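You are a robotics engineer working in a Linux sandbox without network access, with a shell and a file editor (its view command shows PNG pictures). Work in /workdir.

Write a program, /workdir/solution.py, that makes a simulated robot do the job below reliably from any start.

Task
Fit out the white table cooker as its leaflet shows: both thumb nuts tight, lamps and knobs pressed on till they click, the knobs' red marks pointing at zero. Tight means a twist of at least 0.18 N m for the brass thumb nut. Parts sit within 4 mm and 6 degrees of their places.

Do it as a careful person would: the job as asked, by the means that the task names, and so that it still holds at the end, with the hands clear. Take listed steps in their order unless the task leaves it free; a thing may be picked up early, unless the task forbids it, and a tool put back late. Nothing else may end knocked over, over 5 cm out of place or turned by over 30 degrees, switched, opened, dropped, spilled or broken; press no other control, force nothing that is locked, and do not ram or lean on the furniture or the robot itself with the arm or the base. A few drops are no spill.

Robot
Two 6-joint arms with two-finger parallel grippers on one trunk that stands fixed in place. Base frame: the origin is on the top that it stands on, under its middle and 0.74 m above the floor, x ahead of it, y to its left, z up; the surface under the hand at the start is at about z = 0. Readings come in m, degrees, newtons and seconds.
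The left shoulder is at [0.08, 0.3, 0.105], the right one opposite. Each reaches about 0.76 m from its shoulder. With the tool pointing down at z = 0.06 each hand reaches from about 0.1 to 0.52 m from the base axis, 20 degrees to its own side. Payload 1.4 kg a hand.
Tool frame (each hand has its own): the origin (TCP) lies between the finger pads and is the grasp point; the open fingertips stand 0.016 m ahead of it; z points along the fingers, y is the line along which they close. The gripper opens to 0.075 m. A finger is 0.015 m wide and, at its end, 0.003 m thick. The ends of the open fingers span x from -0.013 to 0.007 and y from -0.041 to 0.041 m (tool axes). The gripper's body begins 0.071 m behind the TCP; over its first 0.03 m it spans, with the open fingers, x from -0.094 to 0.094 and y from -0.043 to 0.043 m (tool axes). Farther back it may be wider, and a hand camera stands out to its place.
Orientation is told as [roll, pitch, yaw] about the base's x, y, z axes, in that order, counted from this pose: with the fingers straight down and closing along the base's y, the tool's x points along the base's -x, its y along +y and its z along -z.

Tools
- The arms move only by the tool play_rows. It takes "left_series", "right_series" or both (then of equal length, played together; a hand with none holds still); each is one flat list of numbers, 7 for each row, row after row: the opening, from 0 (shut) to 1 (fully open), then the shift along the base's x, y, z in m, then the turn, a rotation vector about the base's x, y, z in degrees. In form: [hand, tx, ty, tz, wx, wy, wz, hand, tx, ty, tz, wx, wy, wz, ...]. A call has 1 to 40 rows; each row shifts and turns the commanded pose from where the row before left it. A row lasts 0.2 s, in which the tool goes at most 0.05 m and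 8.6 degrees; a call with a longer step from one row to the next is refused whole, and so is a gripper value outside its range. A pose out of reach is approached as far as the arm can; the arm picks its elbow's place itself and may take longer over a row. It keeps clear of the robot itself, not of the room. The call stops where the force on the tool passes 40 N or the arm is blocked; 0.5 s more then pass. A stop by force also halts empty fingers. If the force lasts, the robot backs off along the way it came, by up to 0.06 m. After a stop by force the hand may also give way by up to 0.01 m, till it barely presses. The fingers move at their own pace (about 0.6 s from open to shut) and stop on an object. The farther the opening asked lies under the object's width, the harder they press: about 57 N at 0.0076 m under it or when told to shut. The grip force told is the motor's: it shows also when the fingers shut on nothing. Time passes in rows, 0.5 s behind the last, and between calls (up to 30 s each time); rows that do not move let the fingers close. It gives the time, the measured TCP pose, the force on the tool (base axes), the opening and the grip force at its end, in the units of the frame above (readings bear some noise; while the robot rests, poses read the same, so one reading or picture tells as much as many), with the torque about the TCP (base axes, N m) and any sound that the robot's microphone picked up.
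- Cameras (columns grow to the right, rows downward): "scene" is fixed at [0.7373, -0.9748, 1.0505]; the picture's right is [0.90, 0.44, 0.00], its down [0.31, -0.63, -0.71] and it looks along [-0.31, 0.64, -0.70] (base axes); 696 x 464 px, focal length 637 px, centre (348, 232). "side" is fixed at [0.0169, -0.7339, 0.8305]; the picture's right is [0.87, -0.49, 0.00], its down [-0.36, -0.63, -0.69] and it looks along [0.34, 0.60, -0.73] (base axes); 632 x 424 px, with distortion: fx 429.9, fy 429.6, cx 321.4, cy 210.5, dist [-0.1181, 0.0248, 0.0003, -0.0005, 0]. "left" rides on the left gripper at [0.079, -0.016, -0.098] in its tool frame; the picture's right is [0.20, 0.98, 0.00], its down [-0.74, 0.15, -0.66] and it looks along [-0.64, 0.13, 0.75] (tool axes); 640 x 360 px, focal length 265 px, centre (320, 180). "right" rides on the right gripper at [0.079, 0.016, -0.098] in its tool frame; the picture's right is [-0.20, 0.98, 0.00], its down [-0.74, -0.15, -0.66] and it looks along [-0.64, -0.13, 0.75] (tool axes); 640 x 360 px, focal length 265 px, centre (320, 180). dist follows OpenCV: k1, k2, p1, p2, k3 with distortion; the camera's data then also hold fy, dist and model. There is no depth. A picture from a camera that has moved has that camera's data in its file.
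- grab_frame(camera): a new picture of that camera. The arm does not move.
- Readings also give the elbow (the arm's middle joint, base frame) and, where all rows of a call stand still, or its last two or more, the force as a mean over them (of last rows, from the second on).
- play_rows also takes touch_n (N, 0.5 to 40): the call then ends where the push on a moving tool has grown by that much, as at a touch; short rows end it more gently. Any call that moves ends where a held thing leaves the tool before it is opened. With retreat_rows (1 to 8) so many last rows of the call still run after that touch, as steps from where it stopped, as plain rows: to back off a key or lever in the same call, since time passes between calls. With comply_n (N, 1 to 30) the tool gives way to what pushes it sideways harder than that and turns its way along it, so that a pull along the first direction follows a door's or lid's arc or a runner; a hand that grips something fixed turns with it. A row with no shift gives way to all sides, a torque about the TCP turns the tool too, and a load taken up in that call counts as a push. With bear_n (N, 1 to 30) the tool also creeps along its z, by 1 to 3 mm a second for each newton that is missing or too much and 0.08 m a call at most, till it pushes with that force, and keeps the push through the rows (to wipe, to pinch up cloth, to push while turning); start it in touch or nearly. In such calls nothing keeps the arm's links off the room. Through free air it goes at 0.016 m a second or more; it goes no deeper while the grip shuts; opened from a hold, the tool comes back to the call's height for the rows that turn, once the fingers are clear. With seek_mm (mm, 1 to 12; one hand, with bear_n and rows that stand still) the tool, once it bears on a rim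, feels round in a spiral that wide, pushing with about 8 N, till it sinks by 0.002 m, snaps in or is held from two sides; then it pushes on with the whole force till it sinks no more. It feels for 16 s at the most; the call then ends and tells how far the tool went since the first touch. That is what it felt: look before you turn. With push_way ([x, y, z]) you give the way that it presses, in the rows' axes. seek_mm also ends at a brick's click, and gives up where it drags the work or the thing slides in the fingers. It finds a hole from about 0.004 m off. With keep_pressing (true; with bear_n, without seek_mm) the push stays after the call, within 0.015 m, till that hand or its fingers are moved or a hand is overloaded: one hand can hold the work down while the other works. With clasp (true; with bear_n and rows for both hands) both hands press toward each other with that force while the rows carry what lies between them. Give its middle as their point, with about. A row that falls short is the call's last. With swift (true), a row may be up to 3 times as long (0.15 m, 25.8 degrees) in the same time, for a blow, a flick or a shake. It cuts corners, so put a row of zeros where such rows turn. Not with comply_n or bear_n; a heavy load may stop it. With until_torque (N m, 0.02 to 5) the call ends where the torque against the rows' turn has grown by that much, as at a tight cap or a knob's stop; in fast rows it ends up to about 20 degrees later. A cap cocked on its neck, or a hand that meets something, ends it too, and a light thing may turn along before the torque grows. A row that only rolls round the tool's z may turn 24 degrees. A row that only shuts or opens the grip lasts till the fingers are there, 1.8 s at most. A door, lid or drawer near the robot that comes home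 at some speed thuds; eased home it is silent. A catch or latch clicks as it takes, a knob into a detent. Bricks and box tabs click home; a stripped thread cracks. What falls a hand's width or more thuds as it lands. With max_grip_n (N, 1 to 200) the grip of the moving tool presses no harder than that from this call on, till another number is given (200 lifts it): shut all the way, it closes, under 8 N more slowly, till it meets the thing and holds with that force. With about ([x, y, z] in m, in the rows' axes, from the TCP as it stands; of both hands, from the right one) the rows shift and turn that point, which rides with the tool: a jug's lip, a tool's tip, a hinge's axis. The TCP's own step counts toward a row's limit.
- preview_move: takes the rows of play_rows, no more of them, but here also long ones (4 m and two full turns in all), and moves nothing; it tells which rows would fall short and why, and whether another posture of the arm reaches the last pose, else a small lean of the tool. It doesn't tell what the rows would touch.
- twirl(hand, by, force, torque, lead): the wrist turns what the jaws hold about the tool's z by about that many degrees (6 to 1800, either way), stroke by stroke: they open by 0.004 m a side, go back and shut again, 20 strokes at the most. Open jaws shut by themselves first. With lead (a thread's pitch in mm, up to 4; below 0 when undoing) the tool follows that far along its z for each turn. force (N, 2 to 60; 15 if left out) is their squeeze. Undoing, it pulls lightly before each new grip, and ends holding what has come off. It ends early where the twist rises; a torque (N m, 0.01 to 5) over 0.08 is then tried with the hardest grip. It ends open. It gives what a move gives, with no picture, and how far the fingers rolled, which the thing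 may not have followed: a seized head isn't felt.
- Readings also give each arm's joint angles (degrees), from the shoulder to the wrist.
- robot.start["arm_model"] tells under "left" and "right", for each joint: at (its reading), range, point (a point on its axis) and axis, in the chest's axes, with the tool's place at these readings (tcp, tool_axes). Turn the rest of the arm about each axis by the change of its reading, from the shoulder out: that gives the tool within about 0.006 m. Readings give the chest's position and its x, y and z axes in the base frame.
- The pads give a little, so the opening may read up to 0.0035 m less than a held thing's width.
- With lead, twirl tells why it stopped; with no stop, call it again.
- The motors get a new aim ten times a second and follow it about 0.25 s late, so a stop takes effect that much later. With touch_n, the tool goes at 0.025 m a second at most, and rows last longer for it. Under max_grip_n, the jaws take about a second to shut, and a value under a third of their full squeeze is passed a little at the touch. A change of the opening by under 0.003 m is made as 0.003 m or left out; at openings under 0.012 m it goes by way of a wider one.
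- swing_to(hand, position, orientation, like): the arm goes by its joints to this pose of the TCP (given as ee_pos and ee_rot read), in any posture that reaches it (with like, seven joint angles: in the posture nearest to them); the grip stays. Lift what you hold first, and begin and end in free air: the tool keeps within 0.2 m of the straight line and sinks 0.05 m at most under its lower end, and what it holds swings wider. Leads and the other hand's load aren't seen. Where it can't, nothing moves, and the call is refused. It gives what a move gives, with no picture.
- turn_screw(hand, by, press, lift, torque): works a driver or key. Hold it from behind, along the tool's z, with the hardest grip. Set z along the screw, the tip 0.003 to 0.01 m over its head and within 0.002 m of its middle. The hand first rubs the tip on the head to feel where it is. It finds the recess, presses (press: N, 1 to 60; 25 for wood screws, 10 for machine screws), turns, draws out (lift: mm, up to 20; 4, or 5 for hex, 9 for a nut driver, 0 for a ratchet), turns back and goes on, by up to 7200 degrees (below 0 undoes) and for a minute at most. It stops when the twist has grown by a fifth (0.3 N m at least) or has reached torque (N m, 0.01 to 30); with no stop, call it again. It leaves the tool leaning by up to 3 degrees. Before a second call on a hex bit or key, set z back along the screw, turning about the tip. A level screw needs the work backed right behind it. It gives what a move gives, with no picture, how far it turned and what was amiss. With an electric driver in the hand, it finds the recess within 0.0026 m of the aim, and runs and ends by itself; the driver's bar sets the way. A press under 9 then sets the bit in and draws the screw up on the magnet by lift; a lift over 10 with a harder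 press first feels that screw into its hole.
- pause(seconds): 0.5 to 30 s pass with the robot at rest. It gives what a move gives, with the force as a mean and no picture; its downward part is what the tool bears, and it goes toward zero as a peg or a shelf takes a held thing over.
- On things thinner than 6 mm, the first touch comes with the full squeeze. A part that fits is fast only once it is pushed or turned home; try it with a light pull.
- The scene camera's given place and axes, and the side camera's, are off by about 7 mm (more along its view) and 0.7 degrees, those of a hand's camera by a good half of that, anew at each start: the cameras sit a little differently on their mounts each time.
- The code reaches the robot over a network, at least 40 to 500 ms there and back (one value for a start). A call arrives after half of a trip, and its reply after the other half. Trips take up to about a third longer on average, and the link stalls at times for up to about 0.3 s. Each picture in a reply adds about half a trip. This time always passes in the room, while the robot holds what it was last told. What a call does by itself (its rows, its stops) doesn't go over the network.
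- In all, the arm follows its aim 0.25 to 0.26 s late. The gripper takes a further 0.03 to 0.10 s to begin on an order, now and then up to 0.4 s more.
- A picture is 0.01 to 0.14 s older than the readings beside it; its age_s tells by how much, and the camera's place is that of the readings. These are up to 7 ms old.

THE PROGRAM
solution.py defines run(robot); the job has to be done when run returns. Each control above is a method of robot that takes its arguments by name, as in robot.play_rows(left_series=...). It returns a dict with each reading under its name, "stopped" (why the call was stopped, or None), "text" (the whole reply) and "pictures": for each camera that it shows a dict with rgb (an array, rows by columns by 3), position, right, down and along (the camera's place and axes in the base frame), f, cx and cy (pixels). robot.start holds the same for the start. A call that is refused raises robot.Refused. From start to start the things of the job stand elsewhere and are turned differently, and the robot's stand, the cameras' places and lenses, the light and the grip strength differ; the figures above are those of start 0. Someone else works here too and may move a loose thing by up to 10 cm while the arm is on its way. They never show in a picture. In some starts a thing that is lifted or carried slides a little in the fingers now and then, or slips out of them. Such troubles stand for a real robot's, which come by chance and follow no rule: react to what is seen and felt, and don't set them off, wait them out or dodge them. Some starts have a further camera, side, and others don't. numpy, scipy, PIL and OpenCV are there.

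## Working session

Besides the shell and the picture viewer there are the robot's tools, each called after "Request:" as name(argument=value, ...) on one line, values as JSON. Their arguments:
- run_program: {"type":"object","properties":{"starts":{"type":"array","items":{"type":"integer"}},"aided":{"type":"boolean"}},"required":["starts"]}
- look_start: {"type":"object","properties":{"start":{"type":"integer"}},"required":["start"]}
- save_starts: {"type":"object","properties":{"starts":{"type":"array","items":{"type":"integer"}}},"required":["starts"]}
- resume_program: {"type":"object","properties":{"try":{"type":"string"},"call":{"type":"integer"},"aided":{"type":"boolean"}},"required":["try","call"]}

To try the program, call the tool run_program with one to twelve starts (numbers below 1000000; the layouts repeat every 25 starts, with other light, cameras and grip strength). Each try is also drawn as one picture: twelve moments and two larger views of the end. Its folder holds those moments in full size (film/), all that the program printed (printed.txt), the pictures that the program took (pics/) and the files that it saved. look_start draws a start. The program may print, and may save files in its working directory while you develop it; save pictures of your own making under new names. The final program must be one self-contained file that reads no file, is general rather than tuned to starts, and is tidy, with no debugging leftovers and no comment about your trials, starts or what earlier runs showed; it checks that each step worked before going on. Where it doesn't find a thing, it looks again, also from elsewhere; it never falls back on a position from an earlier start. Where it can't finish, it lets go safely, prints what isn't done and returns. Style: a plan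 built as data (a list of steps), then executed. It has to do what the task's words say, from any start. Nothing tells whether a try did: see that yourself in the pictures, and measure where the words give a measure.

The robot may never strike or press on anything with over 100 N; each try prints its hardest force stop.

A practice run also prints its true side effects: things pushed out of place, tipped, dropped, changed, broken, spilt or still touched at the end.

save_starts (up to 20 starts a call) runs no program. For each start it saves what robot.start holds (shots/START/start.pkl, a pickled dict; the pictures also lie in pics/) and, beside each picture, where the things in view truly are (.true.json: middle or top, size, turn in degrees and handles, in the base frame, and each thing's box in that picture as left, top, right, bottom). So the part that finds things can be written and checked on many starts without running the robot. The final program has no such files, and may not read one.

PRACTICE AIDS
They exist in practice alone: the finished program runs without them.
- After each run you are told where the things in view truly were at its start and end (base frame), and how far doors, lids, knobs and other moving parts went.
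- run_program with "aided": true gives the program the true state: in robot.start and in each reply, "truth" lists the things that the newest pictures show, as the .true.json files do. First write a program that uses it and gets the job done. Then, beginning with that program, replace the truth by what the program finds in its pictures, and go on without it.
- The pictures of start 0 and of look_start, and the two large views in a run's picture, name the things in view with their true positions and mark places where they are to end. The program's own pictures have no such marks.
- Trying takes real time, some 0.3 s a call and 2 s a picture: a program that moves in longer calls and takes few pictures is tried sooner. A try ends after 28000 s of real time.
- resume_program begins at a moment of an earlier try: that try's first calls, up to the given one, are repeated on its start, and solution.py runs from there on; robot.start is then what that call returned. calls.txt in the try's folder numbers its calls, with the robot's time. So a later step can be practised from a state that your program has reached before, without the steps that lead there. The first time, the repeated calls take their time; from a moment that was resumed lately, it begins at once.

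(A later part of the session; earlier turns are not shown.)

```bash
cd /workdir; cat src/e_vision.py; cat src/h_survey.py
```

```text
# ------------------------------------------------------------------------------------------------
# Pictures, and fitting shapes to their edges
# ------------------------------------------------------------------------------------------------

def contrast_table():
    """For each pair of paints: the colour direction that tells them apart, the step along it, its certainty."""
    spread = [np.outer(c, c) * shade ** 2 + np.eye(3) * ((tint * c.mean()) ** 2 + 16)
              for c, shade, tint in zip(COLOUR, SHADE, 0.075 + 0.3 * WARMTH)]
    count = len(COLOUR)
    direction, step, sure = np.zeros((count, count, 3)), np.zeros((count, count)), np.zeros((count, count))
    for a, b in itertools.product(range(count), repeat=2):
        change = COLOUR[b] - COLOUR[a]
        best = np.linalg.solve(spread[a] + spread[b], change)
        sure[a, b] = math.sqrt(best @ change)
        direction[a, b] = unit(best if sure[a, b] > 1 else np.ones(3))
        step[a, b] = direction[a, b] @ change if sure[a, b] > 1 else 45
    return direction, step, sure


def tones(rgb):
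    """Log brightness, warmth and greenness of colours."""
    r, g, b = np.moveaxis(np.log(rgb + np.float32(12)), -1, 0)
    return np.stack([(r + g + b) / 3, r - b, g - (r + b) / 2], -1)


TONE_LOW, TONE_STEP, TONE_COUNT = np.array([2.5, -1.4, -0.7]), np.array([0.1, 0.025, 0.0125]), np.array([32, 144, 112])


def likelihood_table():
    """Log likelihood of each tone under each paint, with long tails and a floor."""
    grid = TONE_LOW + (np.indices(TONE_COUNT).reshape(3, -1).T + 0.5) * TONE_STEP
    table = []
    for usual, spread, warming in zip(tones(COLOUR), np.c_[SHADE, WARMTH, GREENNESS], WARMING):
        off = grid - usual
        off[:, 2] -= off[:, 1] * usual[2] * usual[1] / (usual[1] ** 2 + 0.1)
        off[:, 1] -= warming * off[:, 0]
        density = (1 + np.sum((off / spread) ** 2, 1) / 8) ** -5.5 / spread.prod()
        table.append(np.log(density + 0.6).astype(np.float32))
    table[PAINT["room"]] = np.max([table[PAINT[name]] for name in ("room", "table", "board", "edge")], 0)
    return np.array(table)


DIRECTION, STEP, SURE = contrast_table()
LIKELY = likelihood_table()
CREASED = [PAINT[name] for name in ("white", "yellow", "ceramic", "brass")]
MIRRORS = [PAINT[name] for name in ("steel", "shine", "wall", "mirror")]


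def camera_frame(picture):
    axes = Rotation.from_matrix(np.c_[picture["right"], picture["down"], picture["along"]])
    return frame(axes.as_matrix(), picture["position"])


class View:
    """A hand camera's picture with the posture in which it was taken."""

    def __init__(self, arm, picture, way, width):
        self.arm, self.way, self.width = arm, way.copy(), width
        self.q = arm.solve(camera_frame(picture) @ inv(arm.mount_drawn))
        self.image = cv2.GaussianBlur(np.ascontiguousarray(picture["rgb"], np.uint8), (0, 0), 0.6)
        self.size = np.array(self.image.shape[1::-1])
        self.focal, self.centre = picture["f"], np.array([picture["cx"], picture["cy"]]) - 0.5
        self.refresh()

    def refresh(self):
        """Takes over the arm's present calibration and masks the gripper."""
        self.tool = self.arm.tool(self.q, self.way)
        self.frame = self.tool @ self.arm.mount
        self.eye = self.frame[:3, 3]
        mask = np.zeros(self.image.shape[:2], np.uint8)
        for solid in gripper_solids(self.arm.side, self.width):
            corners = self.project(apply(self.tool, np.vstack([solid.low, solid.high])))
            cv2.fillConvexPoly(mask, cv2.convexHull(np.round(corners).clip(-3000, 3000).astype(np.int32)), 1)
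        self.gripper = mask > 0
        self.blocked = cv2.dilate(mask, np.ones((7, 7), np.uint8)) > 0

    def project(self, X):
        local = (X - self.eye) @ self.frame[:3, :3]
        return local[..., :2] / np.maximum(local[..., 2:], 0.005) * self.focal + self.centre

    def rays(self, uv):
        return unit(np.concatenate([(uv - self.centre) / self.focal, uv[..., :1] * 0 + 1], -1) @ self.frame[:3, :3].T)

    def inside(self, uv, border=3):
        return np.all((uv >= border) & (uv < self.size - 1 - border), -1)

    def shows(self, uv, border=3):
        """Which places lie in the picture and clear of the gripper."""
        at = np.round(uv).clip(0, self.size - 1).astype(int)
        return self.inside(uv, border) & ~self.blocked[at[..., 1], at[..., 0]]

    def colours(self, uv):
        flat = uv.reshape(-1, 2).astype(np.float32)
        padded = np.resize(flat, (len(flat) // 1024 + 1, 1024, 2))
        found = cv2.remap(self.image, padded, None, cv2.INTER_LINEAR, borderMode=cv2.BORDER_REPLICATE)
        return found.reshape(-1, 3)[:len(flat)].reshape(uv.shape[:-1] + (3,)) * self.arm.white


def bare_table(view, rays):
    """Stands in for the surroundings where nothing is known of them."""
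    return np.full(len(rays), FAR), np.full(len(rays), PAINT["table"])


class Edges:
    """The edge samples of a shape in one view, each matched with the picture's nearest fitting edge."""

    def __init__(self, view, shape, T, around=bare_table, masked=True):
        self.view = view
        uv = view.project(apply(T, shape.points))
        k, cross, inner, outer = shape.outline(apply(inv(T), view.eye), view.shows(uv) if masked else view.inside(uv))
        X = apply(T, shape.points[k])
        cross = cross @ T[:3, :3].T
        distance = np.linalg.norm(X - view.eye, axis=1)
        depth, paint = around(view, unit(X - view.eye + cross * 0.7 * MM))
        outer = np.where(outer < 0, paint, outer)
        weight = np.where(inner == outer, 0.4 * np.isin(inner, CREASED), np.where(SURE[inner, outer] > 1, 1.0, 0.2))
        weight[np.isin(inner, MIRRORS)] *= 0.3
        use = (depth > distance - 2.5 * MM) & (weight > 0)
        self.index, self.inner, self.outer, self.trust = k[use], inner[use], outer[use], weight[use]
        self.points, self.tangents, self.cross = shape.points[self.index], shape.tangents[self.index], cross[use]

    def match(self, T, reach):
        """Searches up to reach pixels across each sample."""
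        view, X = self.view, apply(T, self.points)
        uv = view.project(X)
        along = unit(view.project(X + self.tangents @ T[:3, :3].T * 1e-4) - uv)
        normal = along[:, ::-1] * [-1, 1]
        normal *= np.sign(np.sum(normal * (view.project(X + self.cross * 1e-4) - uv), 1))[:, None]
        offsets = np.arange(-reach - 1, reach + 1.01, 0.5)
        line = uv[:, None] + offsets[:, None] * normal[:, None]
        profile = view.colours(line + np.array([-1.0, 0, 1])[:, None, None, None] * along[:, None]).mean(0)
        profile = np.einsum("nsc,nc->ns", profile, DIRECTION[self.inner, self.outer])
        slope = profile[:, 2:] - profile[:, :-2]
        slope = np.where(SURE[self.inner, self.outer][:, None] > 1, slope, np.abs(slope))
        enough = np.clip(0.13 * STEP[self.inner, self.outer], 4, 20)[:, None]
        before, here, after = slope[:, :-2], slope[:, 1:-1], slope[:, 2:]
        offsets = offsets[2:-2]
        merit = np.where((here >= before) & (here > after), np.minimum(here, enough + 0.3 * here), 0)
        j = (merit * np.exp(-0.5 * (offsets / reach) ** 2)).argmax(1)
        i = np.arange(len(j))
        a, b, c = before[i, j], here[i, j], after[i, j]
        offset = offsets[j] + (0.25 * (a - c) / np.minimum(a - 2 * b + c, -1e-6)).clip(-0.5, 0.5)
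        self.normal, self.target = normal, uv + offset[:, None] * normal
        self.weight = self.trust * np.clip(merit[i, j] / enough[:, 0], 0, 1) ** 2

    def misfit(self, T):
        """Pixels between samples and their matches, and their change with a step of the pose."""
        view, X = self.view, apply(T, self.points)
        uv = view.project(X)
        depth = (X - view.eye) @ view.frame[:3, 2]
        pull = np.c_[self.normal * view.focal, -np.sum(self.normal * (uv - view.centre), 1)]
        pull = pull @ view.frame[:3, :3].T / depth[:, None]
        return np.sum((uv - self.target) * self.normal, 1), np.c_[pull, np.cross(X - T[:3, 3], pull)]


class Fit:
    """A shape's pose fitted to views; support is the share of its edges that the pictures bear out."""

    def __init__(self, shape, T, views, firmness, reaches, around=bare_table, prior=None, masked=True):
        prior = T if prior is None else prior
        drawn_at = None
        for reach in reaches:
            if drawn_at is None or np.any(np.abs(gap(T, drawn_at)) > np.repeat([1.5 * MM, 3 * DEG], 3)):
                self.edges = [Edges(view, shape, T, around, masked) for view in views]
                self.edges, drawn_at = [e for e in self.edges if len(e.points) > 3], T
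            for e in self.edges:
                e.match(T, reach)
            for _ in range(3):
                H, g = np.zeros((6, 6)), np.zeros(6)
                for e in self.edges:
                    misfit, slopes = e.misfit(T)
                    weight = e.weight / (1 + (misfit / max(reach / 3, 0.8)) ** 2) ** 2 / max(1, reach / 3) ** 2
                    H += slopes.T @ (slopes * weight[:, None])
                    g += slopes.T @ (weight * misfit)
                T = moved(T, -np.linalg.solve(H + firmness, g + firmness @ gap(T, prior)))
        self.pose, self.information = T, H
        self.count = sum(e.trust.sum() for e in self.edges)
        borne = sum(np.sum(e.weight * np.exp(-0.5 * e.misfit(T)[0] ** 2)) for e in self.edges)
        self.support = borne / (self.count + 1e-9)


def sighting(view, shape, T, doubt, reaches, guess=np.zeros(6), **options):
    """Where the camera truly was, told by a shape at the known pose T: frame, information and the fit."""
    lever = np.eye(6)
    lever[:3, 3:] = np.cross(np.eye(3), T[:3, 3] - view.eye).T
    back = np.linalg.inv(lever)
    fit = Fit(shape, moved(T, -lever @ guess), [view], back.T @ np.linalg.inv(doubt) @ back, reaches, prior=T, **options)
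    return T @ inv(fit.pose) @ view.frame, lever.T @ fit.information @ lever / 0.8 ** 2, fit


# ------------------------------------------------------------------------------------------------
# Getting to know the arms and the bench
# ------------------------------------------------------------------------------------------------

class Calibration:
    """Learns an arm's errors from its camera's views of the pan and of its own fingers."""

    def __init__(self, arm):
        self.arm, self.sightings, self.mounts = arm, {}, {}

    def balance_on_fingers(self, view):
        core = cv2.erode(view.gripper.astype(np.uint8), disc(10)) > 0
        white = 1 / np.maximum(view.image[core].mean(0), 1)
        self.arm.white = (white / white.mean()).astype(np.float32)

    def balance_on_pan(self, pan):
        floor = apply(pan, grid((0, 0), (0.12, 0.18), 0.01, 8 * MM).reshape(-1, 3))
        seen = np.vstack([view.colours(uv[view.shows(uv)]) for view in self.sightings for uv in [view.project(floor)]])
        self.arm.white = (self.arm.white * COLOUR[PAINT["floor"]] / np.median(seen, 0)).astype(np.float32)

    def find_pan(self, view, centre):
        """The pan's frame as this view shows it before any calibration, or None."""
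        self.balance_on_fingers(view)
        scene, rng = Scene(view, []), np.random.default_rng(0)
        firmness = stiffness(15 * MM, 4 * DEG)
        best = None
        for attempt in range(30):
            if attempt % 10 == 0:
                guess = guess_pose(PAN, EZ, centre, 0.12, [scene], None, rng, 0.35, 5 * MM, True)[1]
            start = moved(guess, rng.normal(0, 1, 6) * np.repeat([5 * MM, 1.5 * DEG], 3) * (attempt % 10 > 0))
            fit = Fit(PAN.shape, start, [view], firmness, (16, 12, 8, 5, 3, 2, 2))
            if fit.count > 150 and (best is None or fit.support > best.support):
                best = fit
            if best and best.support > 0.72:
                break
        if TRACE: trace("find_pan", attempt, best and (round(best.support, 2), round(best.count), best.pose[:3, 3]))
        return best.pose if best and best.support > 0.6 else None

    def add(self, view, pan, seen_at=None):
        """Takes in a view if it shows enough of the pan; seen_at is where the pan was found in it."""
        view.refresh()
        slopes = self.arm.camera_slopes(view.q, view.way)[1]
        doubt = slopes @ self.arm.doubt @ slopes.T + np.linalg.inv(stiffness(0.5 * MM, 0.15 * DEG))
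        blur = view.focal * (math.sqrt(np.trace(doubt[:3, :3])) / 0.15 + math.sqrt(np.trace(doubt[3:, 3:])))
        guess = np.zeros(6)
        if seen_at is not None:
            guess, blur = gap(pan @ inv(seen_at) @ view.frame, view.frame), 4
        rng = np.random.default_rng(0)
        for attempt in range(20 if blur > 8 else 3):
            reaches = [r for r in (20, 16, 12, 8, 5, 3, 2, 2) if r < max(1.5 * blur, 5.5) + 5 * attempt]
            seen, information, fit = sighting(view, PAN.shape, pan, doubt, reaches, guess)
            if fit.count < 60:
                break
            if fit.support > 0.65:
                self.sightings[view] = view.q, view.way, seen, information
                self.arm.calibrate(self.sightings.values(), self.mounts.values())
                break
            guess = rng.multivariate_normal(np.zeros(6), 0.4 * doubt)
        if TRACE and fit.count > 60 and fit.support < 0.65: print("  sighting", attempt, round(blur), round(fit.count), round(fit.support, 2))

    def add_fingers(self, view):
        """Ties the camera to the fingers, where they stand out against what lies behind them."""
        view.refresh()
        solids = gripper_solids(self.arm.side, view.width)
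        fingers = Shape(solids[1:4] + solids[7:10])
        axes = np.kron(np.eye(2), view.tool[:3, :3])
        doubt = axes @ self.arm.doubt[Arm.MOUNT, Arm.MOUNT] @ axes.T + np.linalg.inv(stiffness(0.3 * MM, 0.1 * DEG))
        seen, information, fit = sighting(view, fingers, view.tool, doubt, (6, 4, 3, 2), around=among([]), masked=False)
        if TRACE > 1: print("  fingers", round(view.width, 3), round(fit.count), round(fit.support, 2), (gap(inv(view.tool) @ seen, self.arm.mount) / ([MM] * 3 + [DEG] * 3)).round(2))
        if fit.support > 0.3:
            self.mounts[view] = inv(view.tool) @ seen, axes.T @ information @ axes / 25

    def finish(self, views, pan):
        self.balance_on_pan(pan)
        for view in views:
            self.add(view, pan)
        for view in list(self.sightings)[:6]:
            self.add_fingers(view)
        self.arm.calibrate(self.sightings.values(), self.mounts.values())
        for view in views:
            view.refresh()


def find_front_edge(views, pan):
    """The bench, from how far beyond the pan its wood reaches."""
    spots = apply(pan, grid((0.35, 0), (0.2, 0.45), 4 * MM))
    woody = np.zeros(len(spots))
    for view in views:
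        uv = view.project(spots)
        shown = view.shows(uv) & (np.abs((spots - pan[:3, 3]) @ pan[:3, 1]) > 0.21)
        woody += np.sum(shown * np.sign(tones(view.colours(uv))[..., 1] - 0.2), 1)
    guess = shift(spots[np.cumsum(woody).argmax(), spots.shape[1] // 2, 0], pan[1, 3])
    firmness = stiffness([20 * MM, 0.1 * MM, 0.1 * MM], [0.01 * DEG, 0.01 * DEG, 3 * DEG])
    return Fit(BENCH.shape, guess, views, firmness, (24, 16, 8, 4, 3), among([Thing(PAN, pan)])).pose


def find_board(kind, views, things, centre):
    """A board's frame near a place, from where the wood gets lighter across its outline; or None."""
    long, wide, top = kind.shape.solids[0].high.max(0)
    span, step = 40, 2 * MM
    spots = grid(centre, np.array([long, wide]) + (span + 12) * step, step, top)
    slopes = []
    for view in views:
        uv = view.project(spots)
        tone = tones(view.colours(uv))
        woody = ndimage.minimum_filter(view.shows(uv) & (tone[..., 1] > 0.15), 3)
        slopes.append(np.stack(np.gradient(tone[..., 0]), -1).clip(-0.1, 0.1) * woody[..., None])
    slope = np.sum(slopes, 0) / (np.count_nonzero(slopes, 0) + 1)
    along = np.linspace(-1, 1, 50)
    outline = np.vstack([np.c_[np.roll([along * 0 + s, along], k, 0).T * [long, wide], np.tile(-s * np.eye(2)[k], (50, 1))]
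                         for k in (0, 1) for s in (1, -1)])
    guesses = []
    for yaw in np.arange(-10, 10.1, 0.5) * DEG:
        R = about_axis(2, yaw)[:2, :2]
        cells = np.round(outline[:, :2] @ R.T / step + np.array(slope.shape[:2]) / 2 - span).astype(int).clip(0)
        score = sum(slope[i:i + 2 * span, j:j + 2 * span] @ inward for (i, j), inward in
                    zip(np.minimum(cells, np.array(slope.shape[:2]) - 2 * span), outline[:, 2:] @ R.T))
        at = centre[:2] + (np.array(np.unravel_index(score.argmax(), score.shape)) - span) * step
        guesses.append((score.max(), shift(*at) @ turn(EZ, yaw)))
    guess = max(guesses, key=lambda g: g[0])[1]
    firmness = stiffness([3 * MM, 3 * MM, 0.1 * MM], [0.02 * DEG, 0.02 * DEG, DEG])
    fit = Fit(kind.shape, guess, views, firmness, (6, 4, 3, 2), among(things))
    if TRACE: trace("board", kind.name, round(fit.support, 2), guess[:3, 3], fit.pose[:3, 3], round(yaw_of(fit.pose) / DEG, 1))
    return fit.pose if fit.support > 0.3 else None
```

```bash
cd /workdir; cat src/f_world.py
```

```text
# ------------------------------------------------------------------------------------------------
# What is known of the bench
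# ------------------------------------------------------------------------------------------------

class Thing:
    def __init__(self, kind, pose):
        self.kind, self.pose = kind, pose
        self.slot, self.sure, self.failed_grasps = None, False, []

    @property
    def middle(self):
        return apply(self.pose, self.kind.shape.middle)

    def cast(self, eye, rays):
        return self.kind.shape.cast(apply(inv(self.pose), eye), rays @ self.pose[:3, :3])[:2]

    def met_by(self, eye, rays):
        """Indices of the rays that come near it."""
        to = self.middle - eye
        inside = to @ to - self.kind.shape.reach ** 2
        return np.arange(len(rays)) if inside < 0 else np.flatnonzero(rays @ to > math.sqrt(inside))


def cast_at(things, eye, rays):
    """Distance and paint of what each ray meets among these things."""
    depth, paint = np.full(len(rays), FAR), np.full(len(rays), PAINT["room"])
    for thing in things:
        k = thing.met_by(eye, rays)
        if len(k):
            distance, colour = thing.cast(eye, rays[k])
            nearer = distance < depth[k]
            depth[k[nearer]], paint[k[nearer]] = distance[nearer], colour[nearer]
    return depth, paint


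def among(things):
    """The surroundings, as Fit takes them."""
    return lambda view, rays: cast_at(things, view.eye, rays)


class Terrain:
    """Heights of things on a grid of millimetres, plain and with margins."""

    CORNER, CELLS = np.array([-0.1, -0.72]), np.array([760, 1440])

    def __init__(self, things):
        self.top = np.full(self.CELLS, -0.3, np.float32)
        solids = [apply(thing.pose, np.vstack([s.low, s.high])) for thing in things for s in thing.kind.shape.solids]
        for corners in sorted(solids, key=lambda X: X[:, 2].max()):
            outline = cv2.convexHull(np.round((corners[:, 1::-1] - self.CORNER[::-1]) / MM * 8).astype(np.int32))
            cv2.fillConvexPoly(self.top, outline, float(corners[:, 2].max()), cv2.LINE_8, 3)
        self.near = cv2.dilate(self.top, np.ones((3, 3), np.uint8))
        self.wide = cv2.dilate(self.near, disc(4))
        self.cruise = np.maximum(self.wide, 40 * MM)
        self.under = cv2.erode(self.top, np.ones((9, 9), np.uint8))
        self.firm = np.maximum(cv2.dilate(self.under, np.ones((9, 9), np.uint8)), 0)

    def cell(self, X):
        at = np.nan_to_num((X[..., :2] - self.CORNER) / MM + 0.5).astype(int).clip(0, self.CELLS - 1)
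        return at[..., 0], at[..., 1]

    def height(self, X):
        return self.top[self.cell(X)]

    def ground(self, X):
        """Height of what would bear a thing there: pegs and thin walls do not count."""
        return self.firm[self.cell(X)]

    def float_of(self, kind, poses):
        """How far a thing would drop from each of these poses."""
        X = kind.feet @ np.swapaxes(poses[:, :3, :3], 1, 2) + poses[:, None, :3, 3]
        return (X[..., 2] - self.ground(X)).min(1)


def grid(centre, half, step, z=0.0):
    """Points over a rectangle, as an array of rows and columns."""
    axes = [np.linspace(c - h, c + h, int(2 * h / step) + 1) for c, h in zip(centre, half)]
    return np.stack(np.meshgrid(*axes, [z], indexing="ij"), -1)[:, :, 0]


def disc(radius):
    return cv2.getStructuringElement(cv2.MORPH_ELLIPSE, (2 * radius + 1,) * 2)


class Scene:
    """A view, and what the known things would show in it."""

    STEP = 3

    def __init__(self, view, things):
        self.view = view
        tone = ((tones(view.image * view.arm.white) - TONE_LOW) / TONE_STEP).astype(int).clip(0, TONE_COUNT - 1)
        self.tone = np.ravel_multi_index(np.moveaxis(tone, -1, 0), TONE_COUNT).astype(np.int32)
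        columns, rows = (np.arange(self.STEP // 2, n + self.STEP // 2, self.STEP) for n in view.size)
        self.rays = view.rays(np.stack(np.meshgrid(columns, rows), -1).astype(float)).reshape(-1, 3)
        self.grid = len(rows), len(columns)
        self.depth, self.paint = cast_at(things, view.eye, self.rays)

    def add(self, thing):
        depth, paint = cast_at([thing], self.view.eye, self.rays)
        nearer = depth < self.depth + 2 * MM
        self.depth[nearer], self.paint[nearer] = depth[nearer], paint[nearer]

    def look_up(self, X):
        """For points: whether they would show, the tone seen there and its likelihood without them."""
        view = self.view
        uv = np.round(view.project(X)).astype(int)
        u, v = uv[..., 0].clip(0, view.size[0] - 1), uv[..., 1].clip(0, view.size[1] - 1)
        cell = v // self.STEP * self.grid[1] + u // self.STEP
        sight = X - view.eye
        shown = (u == uv[..., 0]) & (v == uv[..., 1]) & ~view.blocked[v, u]
        shown &= np.einsum("...c,...c", sight, sight) < (self.depth[cell] + 4 * MM) ** 2
        tone = self.tone[v, u]
        return shown, tone, LIKELY[self.paint[cell], tone]


def evidence(kind, poses, scenes, marks=False):
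    """For an array of poses: how much better the thing, or its marks, explain the pictures; and its area in them."""
    points, normals, paints, areas = kind.marks if marks else kind.skin
    R = np.swapaxes(poses[:, :3, :3], 1, 2)
    X, N = points @ R + poses[:, None, :3, 3], normals @ R
    gain, area = np.zeros(len(poses)), np.zeros(len(poses))
    for scene in scenes:
        shown, tone, without = scene.look_up(X)
        if marks:
            without = LIKELY[kind.plain[:, None, None], tone].max(0) - 2
        facing = np.einsum("pnc,pc->pn", N, unit(scene.view.eye - X.mean(1))).clip(0) * areas * shown
        gain += np.sum(facing * (LIKELY[paints, tone] - without).clip(-6, 6), 1)
        area += facing.sum(1)
    return gain, area


def best_views(views, point, count, reach=0.0):
    """The views that show a point most closely."""
    shown = [v for v in views if (point - v.eye) @ v.frame[:3, 2] > 0.03 and norm(point - v.eye) < 0.4
             and (v.shows(v.project(point), 8) or reach > 0.05 and v.inside(v.project(point), -100))]
    return sorted(shown, key=lambda v: norm(point - v.eye))[:count]


def guess_pose(kind, up, centre, radius, scenes, terrain, rng, yaw=math.pi, lift=0.0, uneven=False):
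    """The likeliest resting pose near a place, on the terrain or at a given height, by ever closer random tries."""
    count = int(np.clip((1 if kind.spins and abs(up[2]) > 0.99 else 3) * 250 * radius / kind.shape.reach, 150, 1500))
    rolls = kind.is_round and not kind.spins and abs(up[2]) < 0.9
    limits = np.array([radius, radius, yaw, math.pi * rolls, 0, 0, 0])
    tries = np.r_[centre[:2], np.zeros(5)] + rng.uniform(-1, 1, (count, 7)) * limits
    spread = limits * [0.25, 0.25, 0.1, 0.1, 0, 0, 0]
    if uneven and lift:
        spread[4:] = 2 * DEG, 2 * DEG, 6 * MM
    elif uneven:
        spread[4:6] = 8 * DEG
        tries[:, 4:6] = rng.normal(0, 14 * DEG, (count, 2))
    for round_ in range(7 if uneven else 4):
        poses = kind.resting(up, tries[:, 2], tries[:, 3])
        middle = poses[:, :3, :3] @ kind.shape.middle + poses[:, :3, 3]
        poses[:, :3, :3] = about_axis(0, tries[:, 4]) @ about_axis(1, tries[:, 5]) @ poses[:, :3, :3]
        middle += np.c_[tries[:, :2], tries[:, 6] + (lift or terrain.ground(tries))]
        poses[:, :3, 3] = middle - poses[:, :3, :3] @ kind.shape.middle
        if uneven and not lift:
            poses[:, 2, 3] -= terrain.float_of(kind, poses) + 0.5 * MM
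        gain = evidence(kind, poses, scenes)[0]
        order = np.argsort(-gain)[:max(12 >> round_, 3)]
        kept = tries[order]
        noise = rng.normal(size=(70, 7)) * spread * (0.75 if uneven else 0.5) ** round_
        tries = np.vstack([kept, np.resize(kept, (70, 7)) + noise])
    return gain[order[0]], poses[order[0]]


def firm_in(anchor, T, shift_sd, turn_sd):
    """Information matrix that holds T within these deviations, as measured at and along another frame."""
    lever = np.eye(6)
    lever[:3, 3:] = np.cross(np.eye(3), anchor[:3, 3] - T[:3, 3]).T
    lever = np.kron(np.eye(2), anchor[:3, :3].T) @ lever
    return lever.T @ stiffness(shift_sd, turn_sd) @ lever


def firm_at(kind, T, shift_sd, turn_sd):
    return firm_in(shift(*apply(T, kind.shape.middle)), T, shift_sd, turn_sd)


def laid_down(kind, T, terrain):
    """The resting pose next to T, how far T is turned and lifted from it, and whether the ground there is even."""
    up = T[2, :3]
    ups = [S[:3, :3] @ u for S in kind.same for u in kind.ups]
    if kind.is_round:
        ups = [np.r_[unit(up[:2] + 1e-9) * norm(u[:2]), u[2]] for u in ups]
    rest = max(ups, key=lambda u: u @ up)
    middle = apply(T, kind.shape.middle)
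    R = swing(T[:3, :3] @ rest, EZ) @ T[:3, :3]
    level = frame(R, middle - R @ kind.shape.middle)
    corners = apply(level, kind.shape.corners)
    drop = corners[:, 2].min() - terrain.ground(middle)
    return shift(z=-drop) @ level, angle_between(rest, up), drop, np.ptp(terrain.near[terrain.cell(corners)].clip(0)) < MM


def pin_down(kind, T, scenes, things, terrain):
    """Fits a thing's edges freely, and again at rest if it turns out to be so. Also tells how plausible that is."""
    around, views = among(things), [scene.view for scene in scenes]
    firmness = firm_at(kind, T, [4 * MM, 4 * MM, 2.5 * MM], [6 * DEG, 6 * DEG, 10 * DEG])
    fit = Fit(kind.shape, T, views, firmness, (8, 5, 3) if kind.shape.reach > 0.05 else (4, 3, 2), around)
    if len(kind.alike):
        poses = fit.pose @ kind.alike
        T = poses[evidence(kind, poses, scenes, marks=True)[0].argmax()]
        firmness = firm_at(kind, T, [4 * MM, 4 * MM, 2.5 * MM], [6 * DEG, 6 * DEG, 10 * DEG])
        fit = Fit(kind.shape, T, views, firmness, (5, 3, 2) if kind.shape.reach > 0.05 else (3, 2, 2), around)
    level, tilt, drop, even = laid_down(kind, fit.pose, terrain)
    if kind is not PANEL and (even or tilt < 14 * DEG) and abs(drop) < 4 * MM:
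        firmness = firm_at(kind, level, [3 * MM, 3 * MM, 0.15 * MM], [0.1 * DEG, 0.1 * DEG, 8 * DEG])
        at_rest = Fit(kind.shape, level, views, firmness, (3, 2), around)
        if at_rest.support > fit.support - (0.2 if even else 0.1):
            return at_rest, 1.0
    corners = apply(fit.pose, kind.shape.corners)
    sunk = (terrain.under[terrain.cell(corners)] - corners[:, 2]).max()
    afloat = (corners[:, 2] - terrain.wide[terrain.cell(corners)]).min() * (kind is not PANEL)
    return fit, (0.8 if even else 0.95) / (1 + (max(sunk - MM, afloat - MM, 0) / (4 * MM)) ** 2)


def borne_out(kind, fit, scenes):
    """How much a fitted thing explains of the pictures; 0 if they do not bear it out."""
    gain, area = (value[0] for value in evidence(kind, fit.pose[None], scenes))
    if TRACE > 1: print("   try", kind.name, (apply(fit.pose, kind.shape.middle) / MM).round(), fit.pose[2, :3].round(2), "gain %.0f mean %.2f support %.2f count %.0f" % (gain * 1e6, gain / (area + 1e-9), fit.support, fit.count))
    return gain * (0.6 + fit.support) if fit.support > 0.35 and gain > 0.8 * area and fit.count > 20 else 0.0


def track(kind, T, firmness, scene, things):
    """Follows a thing in one picture from where it is believed to be; None if it is not there."""
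    rng = np.random.default_rng(0)
    root = np.linalg.cholesky(np.linalg.inv(firmness))
    tries = rng.normal(0, 1.5, (300, 6))
    for round_ in range(4):
        steps = tries @ root.T
        poses = np.tile(T, (len(tries), 1, 1))
        poses[:, :3, :3] = Rotation.from_rotvec(steps[:, 3:]).as_matrix() @ T[:3, :3]
        poses[:, :3, 3] += steps[:, :3]
        order = np.argsort(np.sum(tries ** 2, 1) / 2 - evidence(kind, poses, [scene])[0] / (4 * MM) ** 2)[:6]
        tries = np.vstack([tries[order], np.resize(tries[order], (90, 6)) + rng.normal(0, 0.6 ** (round_ + 1), (90, 6))])
    reaches = (8, 5, 3, 2) if kind.shape.reach > 0.05 else (4, 3, 2)
    fits = [Fit(kind.shape, start, [scene.view], firmness, reaches, among(things), T) for start in (T, poses[order[0]])]
    fit = max(fits, key=lambda fit: fit.support)
    gain, area = (value[0] for value in evidence(kind, fit.pose[None], [scene]))
    if TRACE: trace("track", kind.name, "sup %.2f/%.2f n %.0f mean %.1f" % (fits[0].support, fits[1].support, fit.count, gain / (area + 1e-9)), "moved", mmdeg(gap(fit.pose, T)), show(scene.view, [Thing(kind, fit.pose)]))
    return fit if fit.support > 0.25 and gain > 0.2 * area else None


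def identify(kinds, spot, scenes, things, terrain, rng, believed=None):
    """The thing of one of these kinds that the pictures show at a spot, or None."""
    guesses = []
    for kind in kinds:
        near = [scenes[view] for view in best_views(scenes, spot, 4, kind.shape.reach)]
        reach = kind.shape.reach
        step = reach < 0.05 and np.ptp(terrain.ground(grid(spot[:2], (reach, reach), reach / 4))) > 3 * MM
        for up, uneven in itertools.product(kind.ups, {False, step}):
            lift = 24 * MM * (kind is PANEL)
            guesses.append((*guess_pose(kind, up, spot, 0.75 * reach, near, terrain, rng, math.pi, lift, uneven), kind))
    guesses.sort(key=lambda guess: -guess[0])
    if believed is not None:
        guesses.insert(0, (max(guesses[0][0], 1e-9), believed, kinds[0]))
    best, best_merit = None, 0.0
    for gain, T, kind in guesses[:6]:
        if gain <= 0 or gain < 0.6 * guesses[0][0]:
            break
        count = 8 if kind.shape.reach > 0.05 else 5
        close = [scenes[view] for view in best_views(scenes, apply(T, kind.shape.middle), count, kind.shape.reach)]
        fit, plausible = pin_down(kind, T, close, things, terrain)
        merit = plausible * borne_out(kind, fit, [scenes[view] for view in best_views(scenes, spot, 4, kind.shape.reach)])
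        if merit > best_merit:
            best, best_merit = Thing(kind, fit.pose), merit
            best.support = fit.support
            if TRACE: best.mean = np.divide(*evidence(kind, fit.pose[None], close))[0]
    return best


def strangeness(paints, spots, scenes):
    """For each paint and spot: how much better that paint there explains the pictures than the known things do."""
    total, count = np.zeros((len(paints),) + spots.shape[:-1]), np.zeros(spots.shape[:-1])
    for scene in scenes:
        shown, tone, without = scene.look_up(spots)
        distance = np.sum((spots[shown] - scene.view.eye) ** 2, -1)
        total[:, shown] += 0.05 / distance * (LIKELY[paints[:, None], tone[shown]] - without[shown]).clip(-4, 4)
        count[shown] += 0.05 / distance
    return total / (count + 0.7)


def search(wanted, views, things, centre, half):
    """Finds things of the wanted kinds where the pictures show something that is not yet explained."""
    rng = np.random.default_rng(len(views))
    terrain = Terrain(things)
    scenes = {view: Scene(view, things) for view in views}
    wanted, things, found = list(wanted), list(things), []
    floor = grid(centre, half, 3 * MM)
    on_bench = (np.abs(ndimage.maximum_filter(terrain.height(floor), 3)) < 0.08) & (floor[..., 0] > 0.115)
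    floor[..., 2] = terrain.ground(floor)
    spots = np.stack([floor + [0, 0, 7 * MM], floor + [0, 0, 21 * MM]])
    for big in (True, False):
        tried, misses, by_paint = ~on_bench, 0, None
        while misses < (4 if big else 12):
            kinds = [kind for kind in dict.fromkeys(wanted) if (kind.shape.reach > 0.05) == big]
            if not kinds:
                break
            if by_paint is None:
                paints = np.unique(np.concatenate([kind.skin[2] for kind in kinds]))
                by_paint = strangeness(paints, spots, scenes.values())
            strange = by_paint.max(0)
            strength = ndimage.uniform_filter(strange, (1, 15, 15) if big else (1, 3, 3))
            wide, close = (ndimage.uniform_filter(strange.clip(0), (1, n, n), mode="nearest") for n in (31, 19))
            sprawl = (1.6 * wide - 0.6 * close) * (not big)
            peak = np.unravel_index(np.argmax((strength - 2 * sprawl) * ~tried), strength.shape)
            if strength[peak] < 0.5 or tried[peak[1:]]:
                break
            window = ndimage.uniform_filter(by_paint[:, peak[0]], (1, 3, 3))[(slice(None), *peak[1:])]
            likely = [kind for kind in kinds if window[np.isin(paints, kind.skin[2])].max() > 0.4 * strength[peak]]
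            thing = identify(likely, spots[peak], scenes, things, terrain, rng)
            distance = np.linalg.norm(floor - floor[peak[1:]], axis=-1)
            tried |= distance < (40 if big else 9) * MM
            if TRACE > 1: print("peak", (spots[peak] / MM).round(), round(strength[peak], 1), thing and thing.kind.name)
            if thing:
                wanted.remove(thing.kind)
                things.append(thing)
                found.append(thing)
                by_paint = None
                for scene in scenes.values():
                    scene.add(thing)
            else:
                misses += 1
                tried |= distance < 12 * MM * sprawl[peak]
    return found
```

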